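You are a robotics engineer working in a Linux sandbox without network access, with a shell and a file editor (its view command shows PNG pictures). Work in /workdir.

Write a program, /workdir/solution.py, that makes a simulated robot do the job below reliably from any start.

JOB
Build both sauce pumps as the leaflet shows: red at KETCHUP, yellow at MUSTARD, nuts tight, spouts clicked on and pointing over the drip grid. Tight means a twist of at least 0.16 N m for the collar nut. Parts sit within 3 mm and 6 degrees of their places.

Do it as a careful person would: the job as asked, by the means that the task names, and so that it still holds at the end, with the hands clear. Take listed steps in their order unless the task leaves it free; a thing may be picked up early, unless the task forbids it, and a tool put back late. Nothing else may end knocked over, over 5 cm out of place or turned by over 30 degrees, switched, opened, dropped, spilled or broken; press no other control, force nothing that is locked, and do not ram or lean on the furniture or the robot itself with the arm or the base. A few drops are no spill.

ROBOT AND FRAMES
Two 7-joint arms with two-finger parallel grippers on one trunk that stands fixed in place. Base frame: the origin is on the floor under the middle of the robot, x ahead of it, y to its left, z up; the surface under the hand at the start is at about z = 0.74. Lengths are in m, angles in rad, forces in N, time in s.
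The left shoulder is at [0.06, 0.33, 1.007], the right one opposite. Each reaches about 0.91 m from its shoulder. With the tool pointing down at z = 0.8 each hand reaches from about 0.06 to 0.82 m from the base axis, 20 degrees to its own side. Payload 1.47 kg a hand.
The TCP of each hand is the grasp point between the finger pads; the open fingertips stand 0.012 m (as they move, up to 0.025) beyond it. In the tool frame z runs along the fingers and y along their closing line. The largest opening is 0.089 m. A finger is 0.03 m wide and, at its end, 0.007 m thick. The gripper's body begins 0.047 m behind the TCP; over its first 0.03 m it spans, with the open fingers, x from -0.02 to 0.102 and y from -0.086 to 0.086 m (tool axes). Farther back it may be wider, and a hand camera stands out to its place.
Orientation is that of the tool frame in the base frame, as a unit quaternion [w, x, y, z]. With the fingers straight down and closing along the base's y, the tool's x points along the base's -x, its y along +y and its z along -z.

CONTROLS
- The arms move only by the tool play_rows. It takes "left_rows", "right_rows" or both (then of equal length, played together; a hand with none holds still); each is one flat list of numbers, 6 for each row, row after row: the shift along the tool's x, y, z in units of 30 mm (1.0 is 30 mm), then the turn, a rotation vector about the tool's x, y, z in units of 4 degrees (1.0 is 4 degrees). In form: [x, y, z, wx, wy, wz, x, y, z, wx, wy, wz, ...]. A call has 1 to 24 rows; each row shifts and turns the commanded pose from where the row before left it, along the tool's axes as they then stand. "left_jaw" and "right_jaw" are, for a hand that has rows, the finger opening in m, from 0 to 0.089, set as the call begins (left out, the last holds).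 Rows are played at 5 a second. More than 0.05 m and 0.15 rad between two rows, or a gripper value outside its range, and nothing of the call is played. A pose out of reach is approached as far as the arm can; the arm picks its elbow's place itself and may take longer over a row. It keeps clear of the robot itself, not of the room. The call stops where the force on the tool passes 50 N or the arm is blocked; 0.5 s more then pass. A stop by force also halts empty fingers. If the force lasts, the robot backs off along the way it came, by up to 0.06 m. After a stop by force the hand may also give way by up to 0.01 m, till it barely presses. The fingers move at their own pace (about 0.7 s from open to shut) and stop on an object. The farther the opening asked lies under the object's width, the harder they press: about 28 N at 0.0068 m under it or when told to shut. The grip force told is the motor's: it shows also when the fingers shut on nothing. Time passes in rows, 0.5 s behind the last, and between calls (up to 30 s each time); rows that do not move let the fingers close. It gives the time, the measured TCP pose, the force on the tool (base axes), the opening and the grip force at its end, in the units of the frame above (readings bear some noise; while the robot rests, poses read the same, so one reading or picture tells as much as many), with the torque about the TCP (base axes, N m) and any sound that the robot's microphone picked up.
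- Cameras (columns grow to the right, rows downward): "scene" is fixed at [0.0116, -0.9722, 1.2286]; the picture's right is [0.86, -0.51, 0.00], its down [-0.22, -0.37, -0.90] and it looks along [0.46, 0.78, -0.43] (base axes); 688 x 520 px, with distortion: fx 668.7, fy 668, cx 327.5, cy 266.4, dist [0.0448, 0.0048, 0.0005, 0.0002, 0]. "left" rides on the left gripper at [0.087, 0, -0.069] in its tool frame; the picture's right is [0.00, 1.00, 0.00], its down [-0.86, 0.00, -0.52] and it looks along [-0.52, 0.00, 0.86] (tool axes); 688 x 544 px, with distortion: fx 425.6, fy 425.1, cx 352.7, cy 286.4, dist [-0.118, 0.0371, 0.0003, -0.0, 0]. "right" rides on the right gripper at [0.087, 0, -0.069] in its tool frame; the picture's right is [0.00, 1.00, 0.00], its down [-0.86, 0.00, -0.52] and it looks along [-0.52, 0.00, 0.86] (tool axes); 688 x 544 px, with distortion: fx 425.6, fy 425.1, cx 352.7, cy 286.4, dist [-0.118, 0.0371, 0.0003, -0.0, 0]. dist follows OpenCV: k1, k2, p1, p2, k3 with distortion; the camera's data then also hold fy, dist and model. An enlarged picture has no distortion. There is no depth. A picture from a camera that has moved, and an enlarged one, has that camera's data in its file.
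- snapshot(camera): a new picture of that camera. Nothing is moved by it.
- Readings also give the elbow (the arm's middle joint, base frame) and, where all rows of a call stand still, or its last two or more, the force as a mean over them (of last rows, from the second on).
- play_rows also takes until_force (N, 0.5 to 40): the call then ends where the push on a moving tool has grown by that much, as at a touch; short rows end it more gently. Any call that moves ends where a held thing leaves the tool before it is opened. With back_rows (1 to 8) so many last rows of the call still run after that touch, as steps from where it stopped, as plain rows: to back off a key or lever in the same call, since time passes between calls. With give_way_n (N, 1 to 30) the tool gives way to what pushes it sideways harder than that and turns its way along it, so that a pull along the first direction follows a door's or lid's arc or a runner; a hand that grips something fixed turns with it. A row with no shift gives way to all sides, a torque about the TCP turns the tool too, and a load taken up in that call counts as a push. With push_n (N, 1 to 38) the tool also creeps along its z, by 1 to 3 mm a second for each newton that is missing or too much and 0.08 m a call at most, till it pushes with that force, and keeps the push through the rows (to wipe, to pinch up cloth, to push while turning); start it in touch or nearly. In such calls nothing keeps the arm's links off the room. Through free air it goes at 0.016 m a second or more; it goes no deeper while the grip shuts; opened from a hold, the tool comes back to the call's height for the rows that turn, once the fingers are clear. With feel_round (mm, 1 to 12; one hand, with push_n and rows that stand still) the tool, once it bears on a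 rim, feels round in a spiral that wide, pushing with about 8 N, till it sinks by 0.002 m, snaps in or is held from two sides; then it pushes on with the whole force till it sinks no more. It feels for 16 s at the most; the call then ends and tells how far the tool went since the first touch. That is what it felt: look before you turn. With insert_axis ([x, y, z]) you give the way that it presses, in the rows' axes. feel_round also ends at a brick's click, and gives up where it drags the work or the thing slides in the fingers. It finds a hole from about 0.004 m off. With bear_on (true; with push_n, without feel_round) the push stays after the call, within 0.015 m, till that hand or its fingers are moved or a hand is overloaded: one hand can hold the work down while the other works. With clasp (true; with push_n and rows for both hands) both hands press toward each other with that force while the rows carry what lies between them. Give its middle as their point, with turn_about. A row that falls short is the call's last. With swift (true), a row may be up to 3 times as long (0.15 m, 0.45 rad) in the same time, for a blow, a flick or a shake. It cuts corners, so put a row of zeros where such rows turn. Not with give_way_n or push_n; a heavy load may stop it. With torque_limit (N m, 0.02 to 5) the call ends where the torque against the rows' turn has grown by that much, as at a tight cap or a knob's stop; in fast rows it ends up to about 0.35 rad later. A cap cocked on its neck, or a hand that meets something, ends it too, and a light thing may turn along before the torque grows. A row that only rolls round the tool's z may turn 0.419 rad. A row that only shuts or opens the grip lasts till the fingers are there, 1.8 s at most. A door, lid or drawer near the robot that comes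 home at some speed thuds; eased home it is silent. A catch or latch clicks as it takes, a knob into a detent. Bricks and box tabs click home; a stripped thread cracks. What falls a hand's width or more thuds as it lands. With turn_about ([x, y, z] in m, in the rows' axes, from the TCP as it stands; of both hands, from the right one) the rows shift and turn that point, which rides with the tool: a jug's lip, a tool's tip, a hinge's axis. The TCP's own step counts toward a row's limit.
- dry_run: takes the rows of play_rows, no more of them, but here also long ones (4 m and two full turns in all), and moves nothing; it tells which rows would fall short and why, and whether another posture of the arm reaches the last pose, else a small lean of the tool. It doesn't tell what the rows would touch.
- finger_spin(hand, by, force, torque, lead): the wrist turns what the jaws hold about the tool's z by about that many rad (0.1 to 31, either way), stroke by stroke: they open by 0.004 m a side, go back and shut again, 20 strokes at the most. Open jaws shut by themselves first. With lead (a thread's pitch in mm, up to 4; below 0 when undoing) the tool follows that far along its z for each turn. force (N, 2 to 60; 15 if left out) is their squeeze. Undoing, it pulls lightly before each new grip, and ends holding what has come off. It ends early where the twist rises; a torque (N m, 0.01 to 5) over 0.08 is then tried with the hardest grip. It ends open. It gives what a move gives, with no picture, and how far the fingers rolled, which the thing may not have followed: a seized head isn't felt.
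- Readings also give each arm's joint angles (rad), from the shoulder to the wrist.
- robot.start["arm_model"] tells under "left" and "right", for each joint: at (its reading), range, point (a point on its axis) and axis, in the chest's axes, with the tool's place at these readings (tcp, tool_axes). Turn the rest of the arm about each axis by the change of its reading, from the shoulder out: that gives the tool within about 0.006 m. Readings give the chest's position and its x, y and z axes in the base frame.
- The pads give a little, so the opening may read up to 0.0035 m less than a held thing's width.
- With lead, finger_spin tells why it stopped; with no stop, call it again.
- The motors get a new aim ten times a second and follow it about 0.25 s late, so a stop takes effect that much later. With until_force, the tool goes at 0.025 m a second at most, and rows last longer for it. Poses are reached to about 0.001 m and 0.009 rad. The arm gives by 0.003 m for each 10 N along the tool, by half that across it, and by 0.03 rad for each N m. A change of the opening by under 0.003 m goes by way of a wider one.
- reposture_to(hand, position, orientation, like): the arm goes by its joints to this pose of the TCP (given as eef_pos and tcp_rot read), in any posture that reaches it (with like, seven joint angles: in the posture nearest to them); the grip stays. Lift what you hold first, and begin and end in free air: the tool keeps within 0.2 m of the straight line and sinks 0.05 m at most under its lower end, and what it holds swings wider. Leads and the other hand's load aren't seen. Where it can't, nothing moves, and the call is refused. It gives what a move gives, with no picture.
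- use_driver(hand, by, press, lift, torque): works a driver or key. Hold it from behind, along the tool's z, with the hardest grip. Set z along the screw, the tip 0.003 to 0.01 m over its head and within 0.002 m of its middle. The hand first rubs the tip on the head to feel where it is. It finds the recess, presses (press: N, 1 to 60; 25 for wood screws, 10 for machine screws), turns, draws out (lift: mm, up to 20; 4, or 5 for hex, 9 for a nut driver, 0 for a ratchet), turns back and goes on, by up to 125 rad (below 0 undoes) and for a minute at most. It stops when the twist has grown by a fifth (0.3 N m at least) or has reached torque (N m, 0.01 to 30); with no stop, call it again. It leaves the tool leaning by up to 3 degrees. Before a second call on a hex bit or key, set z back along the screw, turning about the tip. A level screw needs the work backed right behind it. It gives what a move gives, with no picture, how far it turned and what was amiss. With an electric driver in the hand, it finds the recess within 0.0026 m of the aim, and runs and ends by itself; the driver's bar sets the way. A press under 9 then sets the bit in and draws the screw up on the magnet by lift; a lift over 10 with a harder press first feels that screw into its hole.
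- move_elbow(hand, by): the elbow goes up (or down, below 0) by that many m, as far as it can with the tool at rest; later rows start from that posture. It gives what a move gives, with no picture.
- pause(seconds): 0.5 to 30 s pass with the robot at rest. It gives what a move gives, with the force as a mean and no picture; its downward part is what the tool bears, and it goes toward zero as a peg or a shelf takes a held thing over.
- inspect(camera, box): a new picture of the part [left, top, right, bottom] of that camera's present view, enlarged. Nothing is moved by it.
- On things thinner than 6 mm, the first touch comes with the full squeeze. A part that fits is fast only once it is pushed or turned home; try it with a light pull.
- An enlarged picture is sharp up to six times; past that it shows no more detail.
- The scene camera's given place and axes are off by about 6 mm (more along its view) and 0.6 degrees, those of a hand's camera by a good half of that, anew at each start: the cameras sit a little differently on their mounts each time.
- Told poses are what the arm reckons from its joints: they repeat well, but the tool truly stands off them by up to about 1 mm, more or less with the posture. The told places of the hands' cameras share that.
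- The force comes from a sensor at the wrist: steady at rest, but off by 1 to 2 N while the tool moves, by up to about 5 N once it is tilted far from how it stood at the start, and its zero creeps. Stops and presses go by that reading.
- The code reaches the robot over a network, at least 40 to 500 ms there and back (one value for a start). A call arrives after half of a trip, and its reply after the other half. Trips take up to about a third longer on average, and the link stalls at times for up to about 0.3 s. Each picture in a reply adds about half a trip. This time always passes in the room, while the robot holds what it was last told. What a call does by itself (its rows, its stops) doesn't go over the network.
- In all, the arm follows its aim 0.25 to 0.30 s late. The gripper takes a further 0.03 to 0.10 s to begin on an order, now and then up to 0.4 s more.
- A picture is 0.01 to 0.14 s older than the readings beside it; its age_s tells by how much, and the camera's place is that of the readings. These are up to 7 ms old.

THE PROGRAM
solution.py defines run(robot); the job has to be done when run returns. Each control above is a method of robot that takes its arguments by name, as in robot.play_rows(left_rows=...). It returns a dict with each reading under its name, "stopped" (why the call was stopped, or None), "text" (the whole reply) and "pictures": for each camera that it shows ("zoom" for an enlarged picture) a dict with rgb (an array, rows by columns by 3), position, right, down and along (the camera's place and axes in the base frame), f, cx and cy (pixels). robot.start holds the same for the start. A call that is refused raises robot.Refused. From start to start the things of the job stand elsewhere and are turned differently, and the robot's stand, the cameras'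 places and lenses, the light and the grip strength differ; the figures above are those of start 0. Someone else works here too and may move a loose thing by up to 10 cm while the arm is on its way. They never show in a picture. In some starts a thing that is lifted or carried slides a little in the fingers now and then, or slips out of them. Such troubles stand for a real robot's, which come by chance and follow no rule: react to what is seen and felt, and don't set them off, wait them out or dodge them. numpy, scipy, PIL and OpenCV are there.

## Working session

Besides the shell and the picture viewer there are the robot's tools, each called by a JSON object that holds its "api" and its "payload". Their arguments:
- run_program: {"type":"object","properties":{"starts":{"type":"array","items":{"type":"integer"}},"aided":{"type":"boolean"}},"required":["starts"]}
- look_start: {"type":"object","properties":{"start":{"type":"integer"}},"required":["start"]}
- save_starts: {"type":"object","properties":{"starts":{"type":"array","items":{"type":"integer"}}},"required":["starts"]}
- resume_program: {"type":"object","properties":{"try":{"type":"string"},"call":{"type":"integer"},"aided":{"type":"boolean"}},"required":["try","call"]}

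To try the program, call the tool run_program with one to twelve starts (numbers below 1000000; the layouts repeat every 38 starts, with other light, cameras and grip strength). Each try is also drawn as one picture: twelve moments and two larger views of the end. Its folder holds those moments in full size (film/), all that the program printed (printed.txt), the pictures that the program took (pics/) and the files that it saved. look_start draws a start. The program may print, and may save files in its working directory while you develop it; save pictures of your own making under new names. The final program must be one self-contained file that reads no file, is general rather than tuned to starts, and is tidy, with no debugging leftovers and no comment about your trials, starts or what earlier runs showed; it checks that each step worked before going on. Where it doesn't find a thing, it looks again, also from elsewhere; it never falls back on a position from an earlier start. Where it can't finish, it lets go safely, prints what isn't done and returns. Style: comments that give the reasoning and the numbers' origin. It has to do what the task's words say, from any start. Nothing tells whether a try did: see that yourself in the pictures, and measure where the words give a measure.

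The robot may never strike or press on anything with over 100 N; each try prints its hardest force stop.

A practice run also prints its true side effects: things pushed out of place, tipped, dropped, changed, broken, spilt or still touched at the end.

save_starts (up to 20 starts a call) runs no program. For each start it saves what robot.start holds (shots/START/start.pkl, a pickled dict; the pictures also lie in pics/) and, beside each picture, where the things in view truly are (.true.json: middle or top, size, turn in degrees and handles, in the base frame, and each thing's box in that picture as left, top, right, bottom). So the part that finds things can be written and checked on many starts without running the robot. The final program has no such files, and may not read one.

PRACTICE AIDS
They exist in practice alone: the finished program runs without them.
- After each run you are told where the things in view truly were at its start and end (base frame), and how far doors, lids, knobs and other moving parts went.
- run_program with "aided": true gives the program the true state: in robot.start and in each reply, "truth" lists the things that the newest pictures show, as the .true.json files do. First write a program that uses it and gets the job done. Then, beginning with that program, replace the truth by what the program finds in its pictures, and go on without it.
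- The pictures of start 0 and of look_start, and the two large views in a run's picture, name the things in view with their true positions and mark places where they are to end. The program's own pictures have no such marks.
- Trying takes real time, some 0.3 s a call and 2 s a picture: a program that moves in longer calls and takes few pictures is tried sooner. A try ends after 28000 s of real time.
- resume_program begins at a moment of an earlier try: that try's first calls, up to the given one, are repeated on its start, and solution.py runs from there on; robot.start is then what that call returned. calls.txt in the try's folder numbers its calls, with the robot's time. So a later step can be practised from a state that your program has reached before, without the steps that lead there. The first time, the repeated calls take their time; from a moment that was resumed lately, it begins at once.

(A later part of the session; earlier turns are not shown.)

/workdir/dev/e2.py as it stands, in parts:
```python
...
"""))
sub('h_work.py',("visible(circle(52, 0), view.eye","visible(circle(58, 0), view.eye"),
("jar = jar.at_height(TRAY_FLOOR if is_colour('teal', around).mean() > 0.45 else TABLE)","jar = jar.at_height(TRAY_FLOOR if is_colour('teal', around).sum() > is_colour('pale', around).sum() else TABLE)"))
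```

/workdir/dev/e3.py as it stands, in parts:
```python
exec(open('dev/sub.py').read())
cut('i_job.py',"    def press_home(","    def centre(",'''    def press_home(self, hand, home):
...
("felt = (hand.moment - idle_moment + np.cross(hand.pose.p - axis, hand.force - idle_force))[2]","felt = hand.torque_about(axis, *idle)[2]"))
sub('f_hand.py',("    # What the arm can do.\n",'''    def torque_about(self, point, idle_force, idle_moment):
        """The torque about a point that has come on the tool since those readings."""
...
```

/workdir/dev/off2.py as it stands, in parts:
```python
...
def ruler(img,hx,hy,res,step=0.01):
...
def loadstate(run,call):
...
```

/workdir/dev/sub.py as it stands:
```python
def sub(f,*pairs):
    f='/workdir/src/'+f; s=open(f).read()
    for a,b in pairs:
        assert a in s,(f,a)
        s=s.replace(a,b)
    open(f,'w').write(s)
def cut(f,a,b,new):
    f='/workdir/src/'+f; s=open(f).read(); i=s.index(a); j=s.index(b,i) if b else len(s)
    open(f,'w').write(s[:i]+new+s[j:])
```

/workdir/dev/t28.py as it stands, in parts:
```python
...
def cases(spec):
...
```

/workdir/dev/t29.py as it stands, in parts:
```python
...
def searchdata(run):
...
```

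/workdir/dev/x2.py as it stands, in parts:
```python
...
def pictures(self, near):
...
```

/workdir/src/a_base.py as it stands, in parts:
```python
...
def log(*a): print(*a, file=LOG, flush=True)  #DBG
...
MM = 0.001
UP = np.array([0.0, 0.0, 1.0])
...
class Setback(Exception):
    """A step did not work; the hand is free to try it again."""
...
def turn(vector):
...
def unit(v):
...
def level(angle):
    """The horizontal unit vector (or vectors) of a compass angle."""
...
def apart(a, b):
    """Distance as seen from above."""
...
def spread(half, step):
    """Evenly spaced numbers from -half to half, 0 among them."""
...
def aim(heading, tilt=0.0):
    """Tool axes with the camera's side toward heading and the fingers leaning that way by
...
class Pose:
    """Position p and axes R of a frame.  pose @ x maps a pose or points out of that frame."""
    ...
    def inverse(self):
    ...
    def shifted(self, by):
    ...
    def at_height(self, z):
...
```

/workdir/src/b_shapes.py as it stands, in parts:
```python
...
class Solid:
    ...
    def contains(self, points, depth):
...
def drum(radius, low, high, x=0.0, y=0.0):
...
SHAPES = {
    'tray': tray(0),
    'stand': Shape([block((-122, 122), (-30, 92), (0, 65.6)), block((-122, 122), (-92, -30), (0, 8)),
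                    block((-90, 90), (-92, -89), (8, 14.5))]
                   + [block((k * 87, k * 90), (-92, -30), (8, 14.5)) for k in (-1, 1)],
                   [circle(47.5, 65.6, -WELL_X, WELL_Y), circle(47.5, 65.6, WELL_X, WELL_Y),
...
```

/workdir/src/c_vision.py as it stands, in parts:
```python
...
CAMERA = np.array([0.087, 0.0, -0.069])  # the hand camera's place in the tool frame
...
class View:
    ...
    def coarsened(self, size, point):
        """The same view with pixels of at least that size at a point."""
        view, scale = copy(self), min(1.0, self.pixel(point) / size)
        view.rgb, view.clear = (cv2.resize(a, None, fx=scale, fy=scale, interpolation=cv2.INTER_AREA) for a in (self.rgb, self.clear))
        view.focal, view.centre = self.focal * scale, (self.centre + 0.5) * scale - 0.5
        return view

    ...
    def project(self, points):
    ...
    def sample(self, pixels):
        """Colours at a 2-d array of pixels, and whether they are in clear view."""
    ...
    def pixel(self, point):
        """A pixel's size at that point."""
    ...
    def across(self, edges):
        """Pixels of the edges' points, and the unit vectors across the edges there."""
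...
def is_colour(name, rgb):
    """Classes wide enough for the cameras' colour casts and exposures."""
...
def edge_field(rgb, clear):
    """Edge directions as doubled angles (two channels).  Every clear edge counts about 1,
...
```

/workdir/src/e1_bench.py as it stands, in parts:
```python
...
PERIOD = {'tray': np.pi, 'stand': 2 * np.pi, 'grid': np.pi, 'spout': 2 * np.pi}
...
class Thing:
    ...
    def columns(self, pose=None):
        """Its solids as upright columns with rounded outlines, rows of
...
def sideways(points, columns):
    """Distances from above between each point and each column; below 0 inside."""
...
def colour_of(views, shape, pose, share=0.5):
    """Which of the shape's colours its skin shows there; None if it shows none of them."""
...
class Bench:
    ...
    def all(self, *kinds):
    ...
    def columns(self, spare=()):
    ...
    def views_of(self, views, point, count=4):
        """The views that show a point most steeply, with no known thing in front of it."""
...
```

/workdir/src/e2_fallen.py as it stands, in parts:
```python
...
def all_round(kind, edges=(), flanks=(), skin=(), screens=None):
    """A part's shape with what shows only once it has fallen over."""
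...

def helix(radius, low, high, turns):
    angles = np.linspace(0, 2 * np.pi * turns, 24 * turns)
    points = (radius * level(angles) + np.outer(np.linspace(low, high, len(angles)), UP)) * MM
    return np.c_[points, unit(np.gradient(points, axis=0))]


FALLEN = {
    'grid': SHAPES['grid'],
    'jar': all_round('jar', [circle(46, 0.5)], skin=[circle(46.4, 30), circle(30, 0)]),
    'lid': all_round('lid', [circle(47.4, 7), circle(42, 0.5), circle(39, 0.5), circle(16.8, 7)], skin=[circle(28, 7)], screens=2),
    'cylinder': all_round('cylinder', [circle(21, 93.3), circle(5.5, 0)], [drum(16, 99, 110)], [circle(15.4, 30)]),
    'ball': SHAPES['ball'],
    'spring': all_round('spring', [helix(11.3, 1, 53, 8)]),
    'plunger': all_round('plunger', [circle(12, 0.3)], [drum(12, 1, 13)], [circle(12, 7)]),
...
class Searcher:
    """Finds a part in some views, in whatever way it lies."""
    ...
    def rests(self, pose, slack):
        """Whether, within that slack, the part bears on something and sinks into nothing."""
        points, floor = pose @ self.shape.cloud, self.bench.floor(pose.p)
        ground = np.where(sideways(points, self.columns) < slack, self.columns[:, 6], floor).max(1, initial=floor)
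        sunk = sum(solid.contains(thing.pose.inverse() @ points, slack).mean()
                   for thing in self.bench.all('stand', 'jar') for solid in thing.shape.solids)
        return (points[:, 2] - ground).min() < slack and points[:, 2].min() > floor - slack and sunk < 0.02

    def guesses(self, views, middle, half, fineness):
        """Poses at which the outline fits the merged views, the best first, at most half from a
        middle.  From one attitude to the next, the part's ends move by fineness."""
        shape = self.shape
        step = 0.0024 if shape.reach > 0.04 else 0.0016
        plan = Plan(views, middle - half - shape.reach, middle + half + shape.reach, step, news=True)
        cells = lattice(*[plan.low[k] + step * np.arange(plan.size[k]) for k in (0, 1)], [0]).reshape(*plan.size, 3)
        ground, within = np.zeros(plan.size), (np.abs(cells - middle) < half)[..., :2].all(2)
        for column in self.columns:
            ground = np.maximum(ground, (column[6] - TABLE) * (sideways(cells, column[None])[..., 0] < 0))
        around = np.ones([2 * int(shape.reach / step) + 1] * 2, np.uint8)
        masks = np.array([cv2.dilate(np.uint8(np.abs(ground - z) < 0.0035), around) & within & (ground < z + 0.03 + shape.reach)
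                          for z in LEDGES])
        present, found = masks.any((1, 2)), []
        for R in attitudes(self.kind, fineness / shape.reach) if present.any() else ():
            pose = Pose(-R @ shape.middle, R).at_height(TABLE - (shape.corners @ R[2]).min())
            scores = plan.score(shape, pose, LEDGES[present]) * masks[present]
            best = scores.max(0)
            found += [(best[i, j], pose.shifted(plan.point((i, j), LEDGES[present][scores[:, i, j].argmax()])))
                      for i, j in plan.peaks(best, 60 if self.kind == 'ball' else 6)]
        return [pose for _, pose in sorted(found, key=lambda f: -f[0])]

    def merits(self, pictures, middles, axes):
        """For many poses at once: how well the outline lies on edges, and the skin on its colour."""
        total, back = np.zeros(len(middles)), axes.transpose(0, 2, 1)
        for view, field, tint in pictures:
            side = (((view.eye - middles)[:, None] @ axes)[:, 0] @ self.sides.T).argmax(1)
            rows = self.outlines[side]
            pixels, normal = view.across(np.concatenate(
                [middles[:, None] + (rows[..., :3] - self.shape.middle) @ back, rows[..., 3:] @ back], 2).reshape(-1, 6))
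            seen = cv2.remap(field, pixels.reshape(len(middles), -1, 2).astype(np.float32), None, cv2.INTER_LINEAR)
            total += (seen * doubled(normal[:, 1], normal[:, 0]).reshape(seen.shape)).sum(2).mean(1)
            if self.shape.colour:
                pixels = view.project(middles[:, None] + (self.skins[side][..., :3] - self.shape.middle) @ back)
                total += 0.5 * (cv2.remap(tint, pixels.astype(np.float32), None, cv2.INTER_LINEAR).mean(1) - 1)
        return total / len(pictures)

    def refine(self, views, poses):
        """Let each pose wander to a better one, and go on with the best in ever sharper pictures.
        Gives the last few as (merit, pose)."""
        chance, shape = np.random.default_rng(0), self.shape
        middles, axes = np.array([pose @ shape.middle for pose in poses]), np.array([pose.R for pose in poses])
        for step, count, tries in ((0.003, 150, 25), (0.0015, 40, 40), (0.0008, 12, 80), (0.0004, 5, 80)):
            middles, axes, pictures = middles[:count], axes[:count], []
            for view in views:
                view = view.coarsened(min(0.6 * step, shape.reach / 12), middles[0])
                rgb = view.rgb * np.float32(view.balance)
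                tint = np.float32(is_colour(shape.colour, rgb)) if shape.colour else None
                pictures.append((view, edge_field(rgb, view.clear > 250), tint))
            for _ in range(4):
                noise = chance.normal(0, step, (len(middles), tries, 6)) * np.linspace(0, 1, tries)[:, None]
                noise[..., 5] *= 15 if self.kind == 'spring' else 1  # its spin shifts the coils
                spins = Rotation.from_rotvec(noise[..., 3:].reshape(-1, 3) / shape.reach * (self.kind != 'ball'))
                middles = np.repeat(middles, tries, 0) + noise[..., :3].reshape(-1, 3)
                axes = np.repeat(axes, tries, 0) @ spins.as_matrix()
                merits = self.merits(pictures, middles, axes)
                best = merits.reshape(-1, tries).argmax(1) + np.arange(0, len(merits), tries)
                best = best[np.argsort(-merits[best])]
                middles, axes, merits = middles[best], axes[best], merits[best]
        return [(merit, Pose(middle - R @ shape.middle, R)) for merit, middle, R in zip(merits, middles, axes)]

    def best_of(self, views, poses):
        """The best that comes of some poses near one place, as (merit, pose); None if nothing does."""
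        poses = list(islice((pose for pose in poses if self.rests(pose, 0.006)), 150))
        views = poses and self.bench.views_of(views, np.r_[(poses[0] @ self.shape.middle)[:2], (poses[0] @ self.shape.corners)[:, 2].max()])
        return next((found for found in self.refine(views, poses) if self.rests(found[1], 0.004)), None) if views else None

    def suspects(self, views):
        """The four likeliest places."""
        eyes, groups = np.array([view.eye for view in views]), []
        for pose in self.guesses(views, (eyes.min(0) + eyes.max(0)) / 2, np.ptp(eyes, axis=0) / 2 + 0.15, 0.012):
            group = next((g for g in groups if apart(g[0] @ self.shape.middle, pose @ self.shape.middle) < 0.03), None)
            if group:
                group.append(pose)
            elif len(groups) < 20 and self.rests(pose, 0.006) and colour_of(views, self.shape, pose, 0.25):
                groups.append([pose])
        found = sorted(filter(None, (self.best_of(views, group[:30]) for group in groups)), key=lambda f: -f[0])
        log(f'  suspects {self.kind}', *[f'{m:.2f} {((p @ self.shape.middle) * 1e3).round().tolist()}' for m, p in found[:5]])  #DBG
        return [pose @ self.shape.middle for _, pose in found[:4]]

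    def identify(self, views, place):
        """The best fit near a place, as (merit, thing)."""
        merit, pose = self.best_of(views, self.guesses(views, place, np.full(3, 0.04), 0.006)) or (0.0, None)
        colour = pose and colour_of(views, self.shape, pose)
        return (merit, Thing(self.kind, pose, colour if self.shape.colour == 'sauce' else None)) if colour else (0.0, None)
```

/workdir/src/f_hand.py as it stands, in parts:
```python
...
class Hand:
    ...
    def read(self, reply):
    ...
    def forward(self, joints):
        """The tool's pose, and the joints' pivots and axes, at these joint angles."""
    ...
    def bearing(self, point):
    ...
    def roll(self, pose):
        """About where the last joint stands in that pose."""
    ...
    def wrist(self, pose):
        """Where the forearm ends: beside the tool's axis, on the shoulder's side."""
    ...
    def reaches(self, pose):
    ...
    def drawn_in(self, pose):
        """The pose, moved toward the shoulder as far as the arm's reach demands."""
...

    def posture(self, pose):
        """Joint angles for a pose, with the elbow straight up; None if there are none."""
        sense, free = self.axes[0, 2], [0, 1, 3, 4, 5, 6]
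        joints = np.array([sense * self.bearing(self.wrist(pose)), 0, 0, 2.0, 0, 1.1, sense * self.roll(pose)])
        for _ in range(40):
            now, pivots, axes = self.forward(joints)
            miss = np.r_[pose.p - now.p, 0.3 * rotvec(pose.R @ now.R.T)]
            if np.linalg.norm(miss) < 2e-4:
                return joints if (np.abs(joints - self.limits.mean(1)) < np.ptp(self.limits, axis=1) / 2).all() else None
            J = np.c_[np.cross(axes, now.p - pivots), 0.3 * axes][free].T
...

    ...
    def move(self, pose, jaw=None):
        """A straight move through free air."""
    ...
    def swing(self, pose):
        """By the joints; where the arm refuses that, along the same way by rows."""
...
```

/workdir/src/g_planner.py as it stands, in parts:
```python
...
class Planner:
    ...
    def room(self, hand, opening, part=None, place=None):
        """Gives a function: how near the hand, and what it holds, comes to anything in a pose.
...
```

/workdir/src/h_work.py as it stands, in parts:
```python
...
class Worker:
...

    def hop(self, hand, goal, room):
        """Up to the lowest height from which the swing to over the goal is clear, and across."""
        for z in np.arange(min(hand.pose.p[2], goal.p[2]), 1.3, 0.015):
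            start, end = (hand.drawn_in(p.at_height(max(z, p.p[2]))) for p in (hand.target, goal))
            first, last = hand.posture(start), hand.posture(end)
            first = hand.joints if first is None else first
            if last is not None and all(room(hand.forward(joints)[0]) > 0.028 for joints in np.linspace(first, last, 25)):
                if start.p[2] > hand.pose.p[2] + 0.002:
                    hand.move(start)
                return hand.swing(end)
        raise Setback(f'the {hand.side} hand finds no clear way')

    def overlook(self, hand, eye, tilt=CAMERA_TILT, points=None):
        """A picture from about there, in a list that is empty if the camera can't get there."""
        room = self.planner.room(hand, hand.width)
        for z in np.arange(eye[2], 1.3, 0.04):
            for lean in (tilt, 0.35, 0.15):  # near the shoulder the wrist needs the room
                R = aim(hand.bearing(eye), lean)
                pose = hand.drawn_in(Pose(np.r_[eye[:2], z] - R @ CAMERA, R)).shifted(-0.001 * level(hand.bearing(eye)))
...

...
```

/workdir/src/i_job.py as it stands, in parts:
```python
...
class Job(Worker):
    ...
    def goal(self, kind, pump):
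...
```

View /workdir/v/a.png

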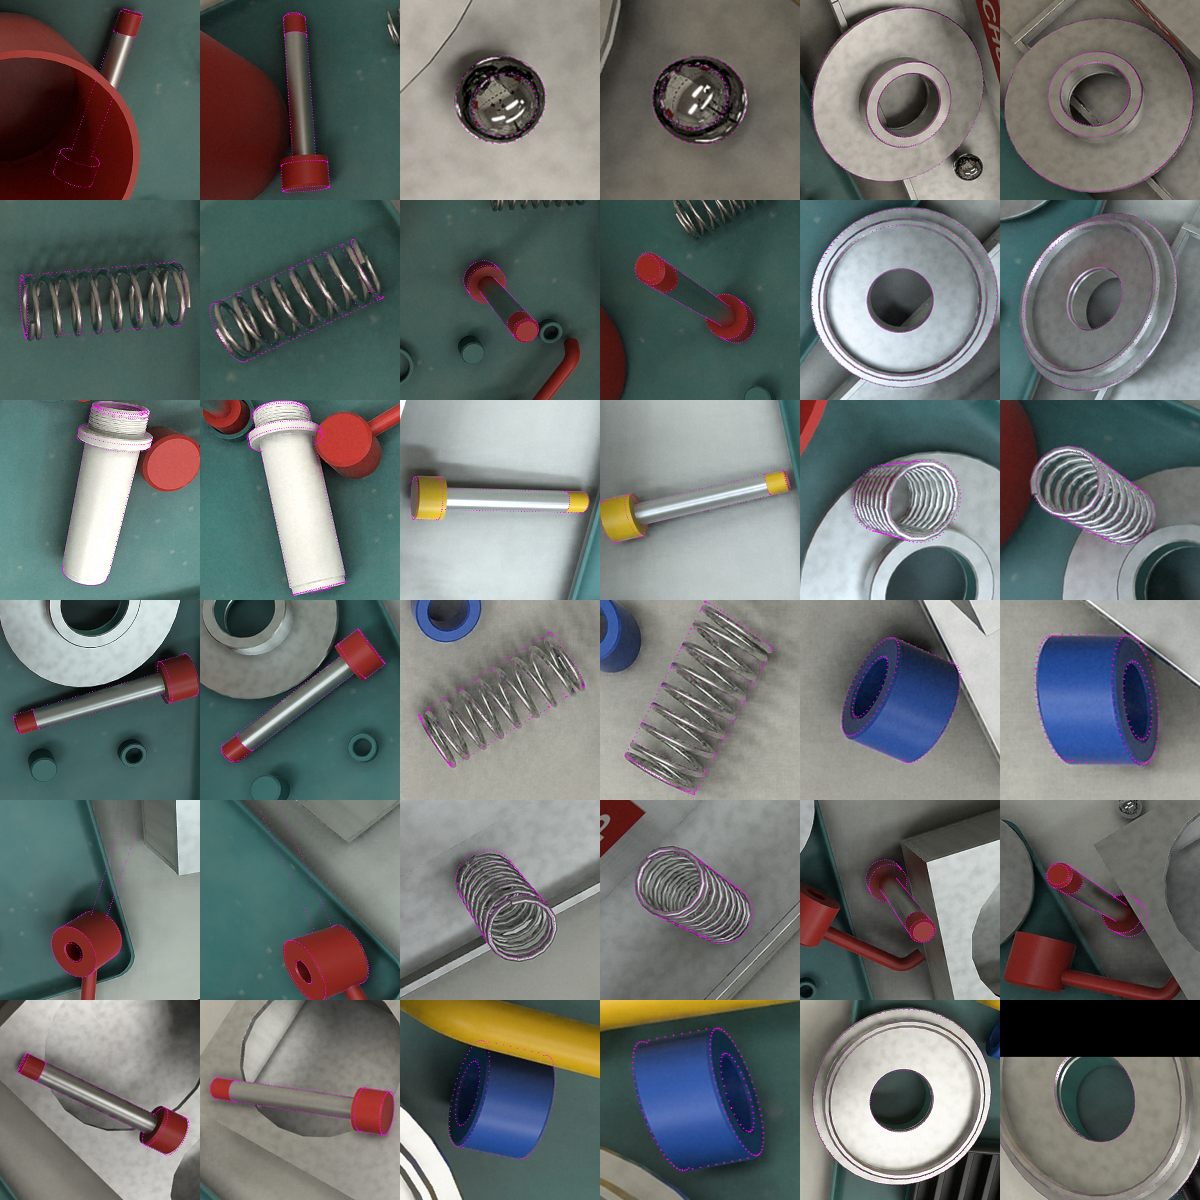

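```bash
cd /workdir && cat > /tmp/e.py <<'EOF'
exec(open('dev/sub.py').read())
sub('e2_fallen.py',('''        """Whether, within that slack, the part bears on something and sinks into nothing."""
        points, floor''','''        """Whether, within that slack, the part bears on something and sinks into nothing."""
        if any(np.linalg.norm(twin.middle - pose @ self.shape.middle) < 0.6 * self.shape.reach for twin in self.bench.all(self.kind)):
            return False
        points, floor'''))
EOF
python3 /tmp/e.py; cat >> dev/t28.py <<'EOF'
elif sys.argv[1]=='false':
    for a,job,views,kind,place,t in cases(sys.argv[2:]):
        out=[]
        for k in ('cylinder','spring','plunger','nut','ring','spout','lid','ball'):
            if k!=kind: ag,thing=Searcher(job.bench,k).identify(views,place); out.append(f'{k} {ag:.2f}')
        print(a,kind,'|',*out,flush=True)
EOF
cat >> dev/t29.py <<'EOF'
elif sys.argv[1]=='sus':
    for s in sys.argv[2:]:
        job,views,lost=searchdata('035_start'+s)
        for k,T in lost:
            t0=time.time(); P=Searcher(job.bench,k).suspects(views)
            print(s,k,T[:1],'rank',[i for i,p in enumerate(P) if T and apart(p,np.array(T[0][0]))<0.02],f'{time.time()-t0:.0f}s',flush=True)
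EOF
(OMP_NUM_THREADS=1 python3 dev/t28.py false 0:2 0:4 1:1 2:3 3:1 3:3 5:2 5:3 1:0 > /tmp/f.txt 2>&1 &) ; OMP_NUM_THREADS=1 timeout 560 python3 dev/t29.py sus 2 0 1 | cut -c1-220; cat /tmp/f.txt
```

```text
  suspects plunger 0.46 [567.0, 192.0, 753.0] 0.17 [354.0, 163.0, 763.0] 0.14 [354.0, 163.0, 761.0] -0.01 [347.0, 171.0, 776.0] -0.01 [590.0, 160.0, 798.0]
2 plunger [([0.568, 0.19, 0.754], 94)] rank [0] 53s
  suspects lid 0.82 [612.0, -149.0, 758.0] 0.24 [674.0, -120.0, 788.0] 0.23 [515.0, -152.0, 751.0] 0.22 [326.0, 19.0, 786.0] 0.22 [675.0, -122.0, 790.0]
2 lid [([0.613, -0.151, 0.759], 12)] rank [0] 61s
  suspects spring 0.49 [214.0, -705.0, 762.0] 0.39 [350.0, 2.0, 751.0] 0.29 [607.0, -153.0, 766.0] 0.29 [331.0, 180.0, 760.0] 0.25 [393.0, -49.0, 768.0]
2 spring [([0.352, 0.0, 0.752], 90)] rank [1] 34s
  suspects ring 0.37 [394.0, -43.0, 750.0]
2 ring [([0.395, -0.045, 0.751], 90)] rank [0] 13s
  suspects spout 0.37 [355.0, 161.0, 764.0] 0.14 [341.0, 160.0, 758.0] 0.14 [415.0, 177.0, 753.0] 0.12 [420.0, 143.0, 759.0] 0.09 [414.0, 135.0, 762.0]
2 spout [] rank [] 63s
  suspects cylinder 0.41 [455.0, 33.0, 803.0] 0.31 [437.0, 27.0, 793.0] 0.26 [465.0, 12.0, 804.0] 0.26 [508.0, -89.0, 863.0] 0.23 [381.0, 6.0, 801.0]
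0 cylinder [([0.504, -0.082, 0.804], 0)] rank [3] 64s
  suspects plunger 0.30 [518.0, 209.0, 752.0] 0.11 [483.0, 208.0, 797.0] -0.02 [555.0, 204.0, 795.0] -0.02 [402.0, 120.0, 764.0] -0.06 [484.0, 199.0, 792.0]
0 plunger [([0.518, 0.209, 0.754], 94)] rank [0] 60s
  suspects ball 0.76 [404.0, 12.0, 757.0] 0.40 [222.0, -357.0, 747.0] 0.29 [464.0, 29.0, 754.0] 0.26 [505.0, 31.0, 761.0] 0.20 [493.0, -49.0, 815.0]
0 ball [([0.404, 0.013, 0.756], 168)] rank [0] 14s
  suspects lid 0.74 [450.0, -532.0, 791.0] 0.71 [466.0, 34.0, 765.0] 0.44 [530.0, 357.0, 785.0] 0.35 [246.0, 279.0, 797.0] 0.28 [533.0, 355.0, 782.0]
0 lid [([0.466, 0.034, 0.766], 9)] rank [1] 57s
  suspects spring 0.54 [215.0, -359.0, 764.0] 0.45 [514.0, -91.0, 835.0] 0.39 [526.0, 120.0, 756.0] 0.37 [470.0, 33.0, 766.0] 0.33 [538.0, 33.0, 752.0]
0 spring [([0.526, 0.121, 0.756], 90)] rank [2] 34s
  suspects lid 0.78 [654.0, -46.0, 761.0] 0.35 [661.0, -110.0, 786.0] 0.34 [620.0, -319.0, 787.0] 0.30 [631.0, -305.0, 789.0] 0.25 [581.0, -332.0, 755.0]
1 lid [([0.654, -0.046, 0.761], 160)] rank [0] 54s
0:2 ball | cylinder 0.19 spring 0.52 plunger 0.00 nut 0.40 ring 0.00 spout 0.00 lid 0.07
0:4 spring | cylinder -0.00 plunger 0.00 nut 0.04 ring 0.00 spout 0.00 lid -0.11 ball -0.16
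1:1 cylinder | spring 0.32 plunger 0.01 nut 0.11 ring 0.00 spout 0.35 lid 0.00 ball 0.00
2:3 ring | cylinder 0.19 spring 0.54 plunger 0.00 nut 0.48 spout 0.00 lid 0.00 ball 0.19
3:1 spring | cylinder 0.35 plunger 0.00 nut 0.23 ring 0.00 spout 0.00 lid 0.21 ball 0.09
3:3 plunger | cylinder -0.02 spring 0.22 nut 0.27 ring 0.00 spout 0.61 lid 0.04 ball 0.07
5:2 ring | cylinder 0.12 spring 0.22 plunger 0.00 nut 0.12 spout 0.07 lid 0.00 ball 0.00
5:3 lid | cylinder 0.27 spring 0.39 plunger 0.00 nut 0.38 ring 0.61 spout 0.00 ball 0.20
1:0 lid | cylinder 0.16 spring 0.24 plunger 0.00 nut 0.12 ring 0.00 spout 0.00 ball 0.18
```

```bash
cd /workdir && cat > dev/t30.py <<'EOF'
sys_argv=__import__('sys').argv; sys_argv[1:]=['none']; exec(open('/workdir/dev/t28.py').read())
ims=[]; keepers=[]
for a,job,views,kind,place,t in cases(['0:4','2:2']):
    ag,thing=Searcher(job.bench,kind).identify(views,place); P=thing.pose; keepers.append((P.p,P.R))
    for v in views[:2]:
        # rectify onto the plane through the axis facing the eye
        z=P.R[:,2]; n=unit(v.eye-thing.middle); x=unit(np.cross(z,n)); res=0.00008
        G=thing.middle+spread(0.032,res)[None,:,None]*z+spread(0.014,res)[:,None,None]*x
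        im=v.sample(v.project(G))[0]; ims.append(ruler(im*1.3,0.032,0.014,res,0.005))
pickle.dump(keepers,open('/tmp/spr.pkl','wb'))
cv2.imwrite('v/a.png',np.vstack([np.hstack(ims[:2]),np.hstack(ims[2:])])[...,::-1])
EOF
python3 dev/t30.py
```

```text
(no output)
```

View /workdir/v/a.png

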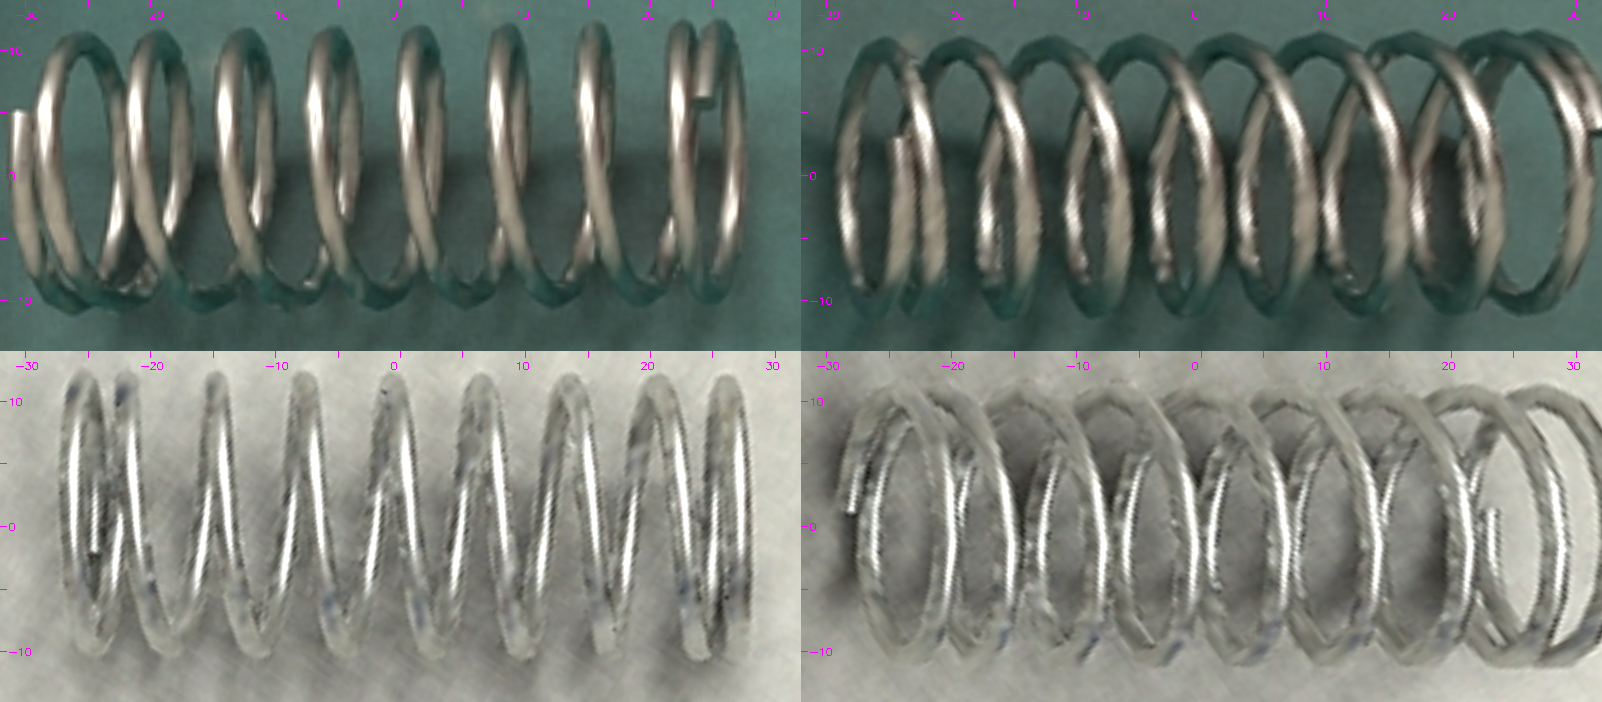

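```bash
cd /workdir && cat > /tmp/e.py <<'EOF'
exec(open('dev/sub.py').read())
cut('e2_fallen.py','def helix(','FALLEN = {','''def coils():
    """The spring by its wire: seven turns of 7 mm pitch between two closed ones."""
    shape, turns = copy(SHAPES['spring']), np.linspace(0, 9, 216)
    points = (10.4 * level(2 * np.pi * turns) + np.outer(np.interp(turns, [0, 1, 8, 9], [1, 3, 52, 54]), UP)) * MM
    shape.edges, shape.flanks, shape.solids = [np.c_[points, unit(np.gradient(points, axis=0))]], [], [drum(1, 26, 28)]
    return shape


''')
sub('e2_fallen.py',("all_round('spring', [helix(11.3, 1, 53, 8)])","coils()"),
("return total / len(pictures)","return total / max(len(pictures), 2)"))
cut('e2_fallen.py','        if any(np.linalg.norm(twin','    def guesses','''        for thing in self.bench.all(*FALLEN):
            if apart(thing.middle, pose @ self.shape.middle) < 0.06 and any(
                    solid.contains(a.inverse() @ [b], 0.001) for a, shape, b in (
                        (pose, SHAPES[self.kind], thing.middle), (thing.pose, thing.shape, pose @ self.shape.middle))
                    for solid in shape.solids):
                return False
        points, floor = pose @ self.shape.cloud, self.bench.floor(pose.p)
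        ground = np.where(sideways(points, self.columns) < slack, self.columns[:, 6], floor).max(1, initial=floor)
        sunk = sum(solid.contains(thing.pose.inverse() @ points, slack).mean()
                   for thing in self.bench.all('stand', 'jar') for solid in thing.shape.solids)
        return (points[:, 2] - ground).min() < slack and points[:, 2].min() > floor - slack and sunk < 0.02

''')
EOF
python3 /tmp/e.py; (OMP_NUM_THREADS=1 python3 dev/t28.py id 0:4 2:2 1:4 3:1 2:6 5:1;  ) ; sed -i 's/level(2 \* np.pi \* turns)/level(-2 * np.pi * turns)/' src/e2_fallen.py;  OMP_NUM_THREADS=1 python3 dev/t28.py id 0:4 2:2 1:4 3:1 2:6 5:1
```

```text
0:4 spring 0.53 err [-0.2  1.6  1.4] tilt 89/90 4s
2:2 spring 0.26 err [ -8.9 -36.4 -20.6] tilt 29/90 4s
1:4 spring 0.23 err [-27.2  41.7  30. ] tilt 96/0 4s
3:1 spring 0.20 err [15.   2.2 19.9] tilt 83/0 4s
2:6 spring 0.18 err [38.4  8.5  9. ] tilt 88/0 4s
5:1 spring 0.39 err [ 1.8  2.  -3.5] tilt 4/0 4s
0:4 spring 0.29 err [ 1.8  5.8 -3.1] tilt 77/90 4s
2:2 spring 0.24 err [ 10.1 -36.2 -19.6] tilt 28/90 4s
1:4 spring 0.25 err [-26.4  35.9  21.2] tilt 83/0 4s
3:1 spring 0.20 err [12.4 -0.6 21.9] tilt 93/0 4s
2:6 spring 0.18 err [37.3 -4.8  8.5] tilt 93/0 4s
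5:1 spring 0.14 err [10.1 34.5 22.8] tilt 81/0 4s
```

```bash
cd /workdir && sed -i 's/level(-2 \* np.pi \* turns)/level(2 * np.pi * turns)/' src/e2_fallen.py; cat > dev/t30.py <<'EOF'
sys_argv=__import__('sys').argv; sys_argv[1:]=['none']; exec(open('/workdir/dev/t28.py').read())
for a,job,views,kind,place,t in cases(['2:2','3:1','2:6']):
    S=Searcher(job.bench,kind); G=S.guesses(views,place,np.full(3,0.04),0.006)
    c=np.array(t['centre'])
    print(a,len(G),[(i,S.rests(p,0.006)) for i,p in enumerate(G) if np.linalg.norm(p@S.shape.middle-c)<0.008 and abs(np.degrees(np.arccos(p.R[2,2]))-t.get('tilt',0))<15][:8], [str(x) for x in job.bench.things if apart(x.middle,c)<0.03])
EOF
python3 dev/t30.py
```

```text
2:2 967 [(39, np.True_), (47, np.True_), (54, np.True_), (79, np.True_), (127, np.True_), (778, np.True_)] []
3:1 752 [(156, np.True_), (216, np.True_), (223, np.False_), (229, np.True_), (237, np.True_), (253, np.True_), (261, np.True_)] []
2:6 743 [(284, np.True_), (290, np.True_), (359, np.True_), (364, np.True_), (405, np.True_), (428, np.True_)] []
```

```bash
cd /workdir && cat > /tmp/e.py <<'EOF'
exec(open('dev/sub.py').read())
cut('e2_fallen.py','def coils(','FALLEN = {','''def coils():
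    """The spring's wire: seven turns of 7 mm pitch between two closed ones."""
    turns = np.linspace(0, 9, 300)
    points = (10.85 * level(2 * np.pi * turns) + np.outer(np.interp(turns, [0, 1, 8, 9], [1, 3, 52, 54]), UP)) * MM
    return np.c_[points, unit(np.gradient(points, axis=0))]


''')
sub('e2_fallen.py',("'spring': coils(),","'spring': all_round('spring', [coils()]),"))
EOF
python3 /tmp/e.py; (OMP_NUM_THREADS=1 python3 dev/t28.py id 0:4 2:2 1:4 3:1 2:6 5:1;  )
```

```text
0:4 spring 0.47 err [ 0.7 -0.6  0.6] tilt 88/90 4s
2:2 spring 0.41 err [ 0.5 -0.3  0.4] tilt 88/90 4s
1:4 spring 0.69 err [ 0.1 -0.9  0.9] tilt 1/0 4s
3:1 spring 0.71 err [0.1 0.1 0.1] tilt 0/0 4s
2:6 spring 0.64 err [ 0.7 -1.9  2.4] tilt 2/0 4s
5:1 spring 0.50 err [ 0.8 -0.8  1.1] tilt 4/0 4s
```

```bash
cd /workdir && cat > /tmp/e.py <<'EOF'
exec(open('dev/sub.py').read())
sub('f_hand.py',('''    def posture(self, pose):
        """Joint angles for a pose, with the elbow straight up; None if there are none."""
        sense, free = self.axes[0, 2], [0, 1, 3, 4, 5, 6]
        joints = np.array([sense * self.bearing(self.wrist(pose)), 0, 0, 2.0, 0, 1.1, sense * self.roll(pose)])
''','''    def posture(self, pose, like=None):
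        """Joint angles for a pose, near like or else with the elbow straight up; None if there are none."""
        sense, free = self.axes[0, 2], [0, 1, 3, 4, 5, 6]
        joints = np.array([sense * self.bearing(self.wrist(pose)), 0, 0, 2.0, 0, 1.1, sense * self.roll(pose)] if like is None else like)
'''))
EOF
python3 /tmp/e.py; cat > dev/t30.py <<'EOF'
exec(open('/workdir/dev/off2.py').read())
job=loadstate('035_start2',321); h=job.hands[0]
start=Pose([.3329,.0425,.8643],aim(np.radians(44),np.radians(61.3)))
place=np.array([.371,.081,.752]); ahead=level(h.bearing(place)); eye=place+0.075*ahead+0.085*np.cross(UP,ahead)+0.26*UP
R=aim(h.bearing(eye),0.12); goal=h.drawn_in(Pose(eye-R@CAMERA,R)); print(goal, h.reaches(goal))
for hh in job.hands: print(apart(hh.shoulder,place))
q0=h.posture(start); print(q0); l=q0.copy(); l[2]=-0.4; q1=h.posture(start,l); print(q1); last=h.posture(goal); print(last)
for q in (q0,q1): print([h.forward(x)[0] for x in np.linspace(q,last,7)])
EOF
python3 dev/t30.py; grep -n 'repo' runs/035_start2/log.txt | tail -5 | cut -c1-100
```

```text
[310.7 123.7 933.1 y61.1 t6.9] True
0.5155641958088245
0.3982743275683232
[ 1.1323  0.3649  0.      2.8197  0.3563 -1.1102  0.0171]
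[ 1.5138  0.3899 -0.4     2.8316  0.283  -1.071   0.1793]
[ 1.0662  0.1115  0.      2.0407 -0.      0.8694 -0.0001]
[[332.9 42.4 864.5 y44.0 t61.3], [335.2 87.0 845.5 y43.3 t51.8], [331.0 123.1 839.9 y46.0 t42.8], [324.1 146.7 846.9 y50.2 t33.9], [317.3 155.2 865.3 y54.7 t25.1], [312.8 147.4 894.2 y58.5 t16.1], [310.7 123.7 933.0 y61.1 t6.9]]
[[332.9 42.5 864.3 y44.0 t61.3], [336.2 81.9 839.9 y43.0 t50.9], [332.7 115.2 831.0 y45.2 t41.3], [326.1 138.3 837.5 y49.0 t32.2], [319.4 148.3 857.9 y53.3 t23.7], [314.3 143.6 890.3 y57.6 t15.3], [310.7 123.7 933.0 y61.1 t6.9]]
225:    c322 651.5 r repo  [382.0 -61.2 849.6 y-64.7 t15.2] w57.9 f [-0.2  0.3 -0.6] mz0.02 q3=0.0 q
231:REFUSED reposture_to it found no way there; nothing moved
240:    c336 678.1 r repo  [439.9 -16.7 832.7 y16.2 t38.4] w39.3 f [-2.8 -4.8  4.3] mz-0.09 q3=-0.2 
245:    c338 697.0 r repo  [425.4 133.0 877.8 y156.8 t6.4] w39.6 f [ 0.  -0.4 -0.3] mz0.01 q3=0.0 q7
255:    c345 719.3 r repo  [269.5 -580.3 1129.6 y-51.8 t0.3] w24.9 f [-0.5  0.2 -0.1] mz0.03 q3=-0.0
```

```bash
cd /workdir && sed -i 's/^R=aim(h.bearing(eye),0.12).*/goal=Pose([0.27,-0.58,1.13],aim(-0.9))/; s/np.linspace(q,last,7)\]/np.linspace(q,last,13)[:6]]/' dev/t30.py && cat >> dev/t30.py <<'EOF'
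h.width=0.0375; room=job.planner.room(h,0.0375)
for q in (q0,q1): print([round(room(h.forward(x)[0])*1e3) for x in np.linspace(q,last,25)])
EOF
python3 dev/t30.py
```

```text
0.5155641958088245
0.3982743275683232
[ 1.1323  0.3649  0.      2.8197  0.3563 -1.1102  0.0171]
[ 1.5138  0.3899 -0.4     2.8316  0.283  -1.071   0.1793]
[-0.8718 -0.4846  0.      2.0306 -0.0001  1.5956  0.0281]
[[332.9 42.4 864.5 y44.0 t61.3], [395.7 20.0 862.3 y32.3 t55.8], [453.4 -15.0 866.6 y22.9 t50.5], [503.4 -62.5 877.0 y14.8 t45.4], [542.6 -121.5 893.0 y7.6 t40.5], [568.0 -190.0 913.7 y1.0 t35.7]]
[[332.9 42.5 864.3 y44.0 t61.3], [394.8 16.7 856.5 y31.0 t54.8], [450.6 -20.2 856.3 y20.6 t48.8], [498.7 -68.2 863.7 y12.0 t43.2], [536.6 -126.7 878.2 y4.4 t38.0], [561.6 -194.4 899.0 y-2.4 t33.2]]
[30, 30, 29, 30, 30, 30, 30, 30, 30, 30, 30, 30, 30, 30, 30, 30, 30, 30, 30, 30, 30, 30, 30, 30, 30]
[30, 30, 23, 21, 22, 28, 30, 30, 30, 30, 30, 30, 30, 30, 30, 30, 30, 30, 30, 30, 30, 30, 30, 30, 30]
```

```bash
cd /workdir && cat > /tmp/e.py <<'EOF'
exec(open('dev/sub.py').read())
cut('h_work.py','    def hop(','    def overlook','''    def hop(self, hand, goal, room):
        """Up to the lowest height from which the swing to over the goal is clear, and across.
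        The joints don't keep quite in step, so a wide swing may sag, by 0.05 m at the most."""
        shares = np.linspace(0, 1, 25)
        for z in np.arange(min(hand.pose.p[2], goal.p[2]), 1.3, 0.015):
            start, end = (hand.drawn_in(p.at_height(max(z, p.p[2]))) for p in (hand.target, goal))
            first, last = hand.posture(start, hand.joints), hand.posture(end)
            if last is None:
                continue
            first = hand.joints if first is None else first
            sags = min(0.02 * np.abs(last - first)[:6].max(), 0.05) * np.sqrt(np.abs(np.sin(np.pi * shares)))
            if all(room(hand.forward(first + share * (last - first))[0].shifted(-sag * UP)) > 0.028 for share, sag in zip(shares, sags)):
                if start.p[2] > hand.pose.p[2] + 0.002:
                    hand.move(start)
                return hand.swing(end)
        raise Setback(f'the {hand.side} hand finds no clear way')

''')
# searcher: pictures helper, news ranking, perches
cut('e2_fallen.py','    def merits(','    def merits(','''    def pictures(self, views, size, point):
        """The views with pixels of that size, their edges, and where they show the part's colour."""
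        for view in (view.coarsened(min(size, self.shape.reach / 12), point) for view in views):
            rgb = view.rgb * np.float32(view.balance)
            yield view, edge_field(rgb, view.clear > 250), self.shape.colour and np.float32(is_colour(self.shape.colour, rgb))

''')
cut('e2_fallen.py','            middles, axes, pictures = middles[:count]','            for _ in range(4):','''            middles, axes, pictures = middles[:count], axes[:count], list(self.pictures(views, 0.6 * step, middles[0]))
''')
cut('e2_fallen.py','    def best_of(',None,'''    def best_of(self, views, poses):
        """The best that comes of some poses near one place, as (merit, pose); None if nothing does.
        What fitted as well at the start is not the part that fell since."""
        poses = list(islice((pose for pose in poses if self.rests(pose, 0.006)), 150))
        if poses:
            views = self.bench.views_of(views, np.r_[(poses[0] @ self.shape.middle)[:2], (poses[0] @ self.shape.corners)[:, 2].max()])
        for merit, pose in self.refine(views, poses) if poses and views else ():
            if self.rests(pose, 0.004):
                middle = pose @ self.shape.middle
                before = list(self.pictures([view.earlier for view in views if view.earlier], 0.0, middle))
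                return merit - max(self.merits(before, middle[None], pose.R[None])[0], 0), pose

    def perches(self):
        """Upright poses part-way into or onto the pumps, a list for each pump."""
        tops = {t.pump: t.pose @ (t.shape.height * UP) for t in sorted(self.bench.all(*FALLEN), key=lambda t: t.middle[2])
                if t.pump and t.kind != 'grid'}
        return [[Pose(top - depth * UP, turn(yaw * UP)) for depth in np.arange(0, self.shape.height, 0.005)
                 for yaw in np.arange(0, PERIOD.get(self.kind, 0.1), 0.25)] for top in tops.values()]

    def suspects(self, views):
        """The four likeliest places."""
        eyes, groups = np.array([view.eye for view in views]), []
        for pose in self.guesses(views, (eyes.min(0) + eyes.max(0)) / 2, np.ptp(eyes, axis=0) / 2 + 0.15, 0.012):
            group = next((g for g in groups if apart(g[0] @ self.shape.middle, pose @ self.shape.middle) < 0.03), None)
            if group:
                group.append(pose)
            elif len(groups) < 20 and self.rests(pose, 0.006) and colour_of(views, self.shape, pose, 0.25):
                groups.append([pose])
        found = [self.best_of(views, poses) for poses in [group[:30] for group in groups] + self.perches()]
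        found = sorted((f for f in found if f and f[0] > 0.1), key=lambda f: -f[0])
        log(f'  suspects {self.kind}', *[f'{m:.2f} {((p @ self.shape.middle) * 1e3).round().tolist()}' for m, p in found[:5]])  #DBG
        return [pose @ self.shape.middle for _, pose in found[:4]]

    def identify(self, views, place):
        """The best fit near a place, as (merit, thing)."""
        groups = [self.guesses(views, place, np.full(3, 0.04), 0.006)] + [g for g in self.perches() if apart(g[0].p, place) < 0.05]
        merit, pose = max(filter(None, (self.best_of(views, poses) for poses in groups)), key=lambda f: f[0], default=(0.0, None))
        colour = pose and colour_of(views, self.shape, pose)
        return (merit, Thing(self.kind, pose, colour if self.shape.colour == 'sauce' else None)) if colour else (0.0, None)
''')
sub('e2_fallen.py',("if apart(thing.middle, pose @ self.shape.middle) < 0.06 and any(","if not thing.pump and apart(thing.middle, pose @ self.shape.middle) < 0.06 and any("))
sub('c_vision.py',("min(1.0, self.pixel(point) / size)","self.pixel(point) / max(size, self.pixel(point))"))
EOF
python3 /tmp/e.py; sed -n '/def rests/,/def guesses/p' src/e2_fallen.py
```

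```text
    def rests(self, pose, slack):
        """Whether, within that slack, the part bears on something and sinks into nothing."""
        for thing in self.bench.all(*FALLEN):
            if not thing.pump and apart(thing.middle, pose @ self.shape.middle) < 0.06 and any(
                    solid.contains(a.inverse() @ [b], 0.001) for a, shape, b in (
                        (pose, SHAPES[self.kind], thing.middle), (thing.pose, thing.shape, pose @ self.shape.middle))
                    for solid in shape.solids):
                return False
        points, floor = pose @ self.shape.cloud, self.bench.floor(pose.p)
        ground = np.where(sideways(points, self.columns) < slack, self.columns[:, 6], floor).max(1, initial=floor)
        sunk = sum(solid.contains(thing.pose.inverse() @ points, slack).mean()
                   for thing in self.bench.all('stand', 'jar') for solid in thing.shape.solids)
        return (points[:, 2] - ground).min() < slack and points[:, 2].min() > floor - slack and sunk < 0.02

    def guesses(self, views, middle, half, fineness):
```

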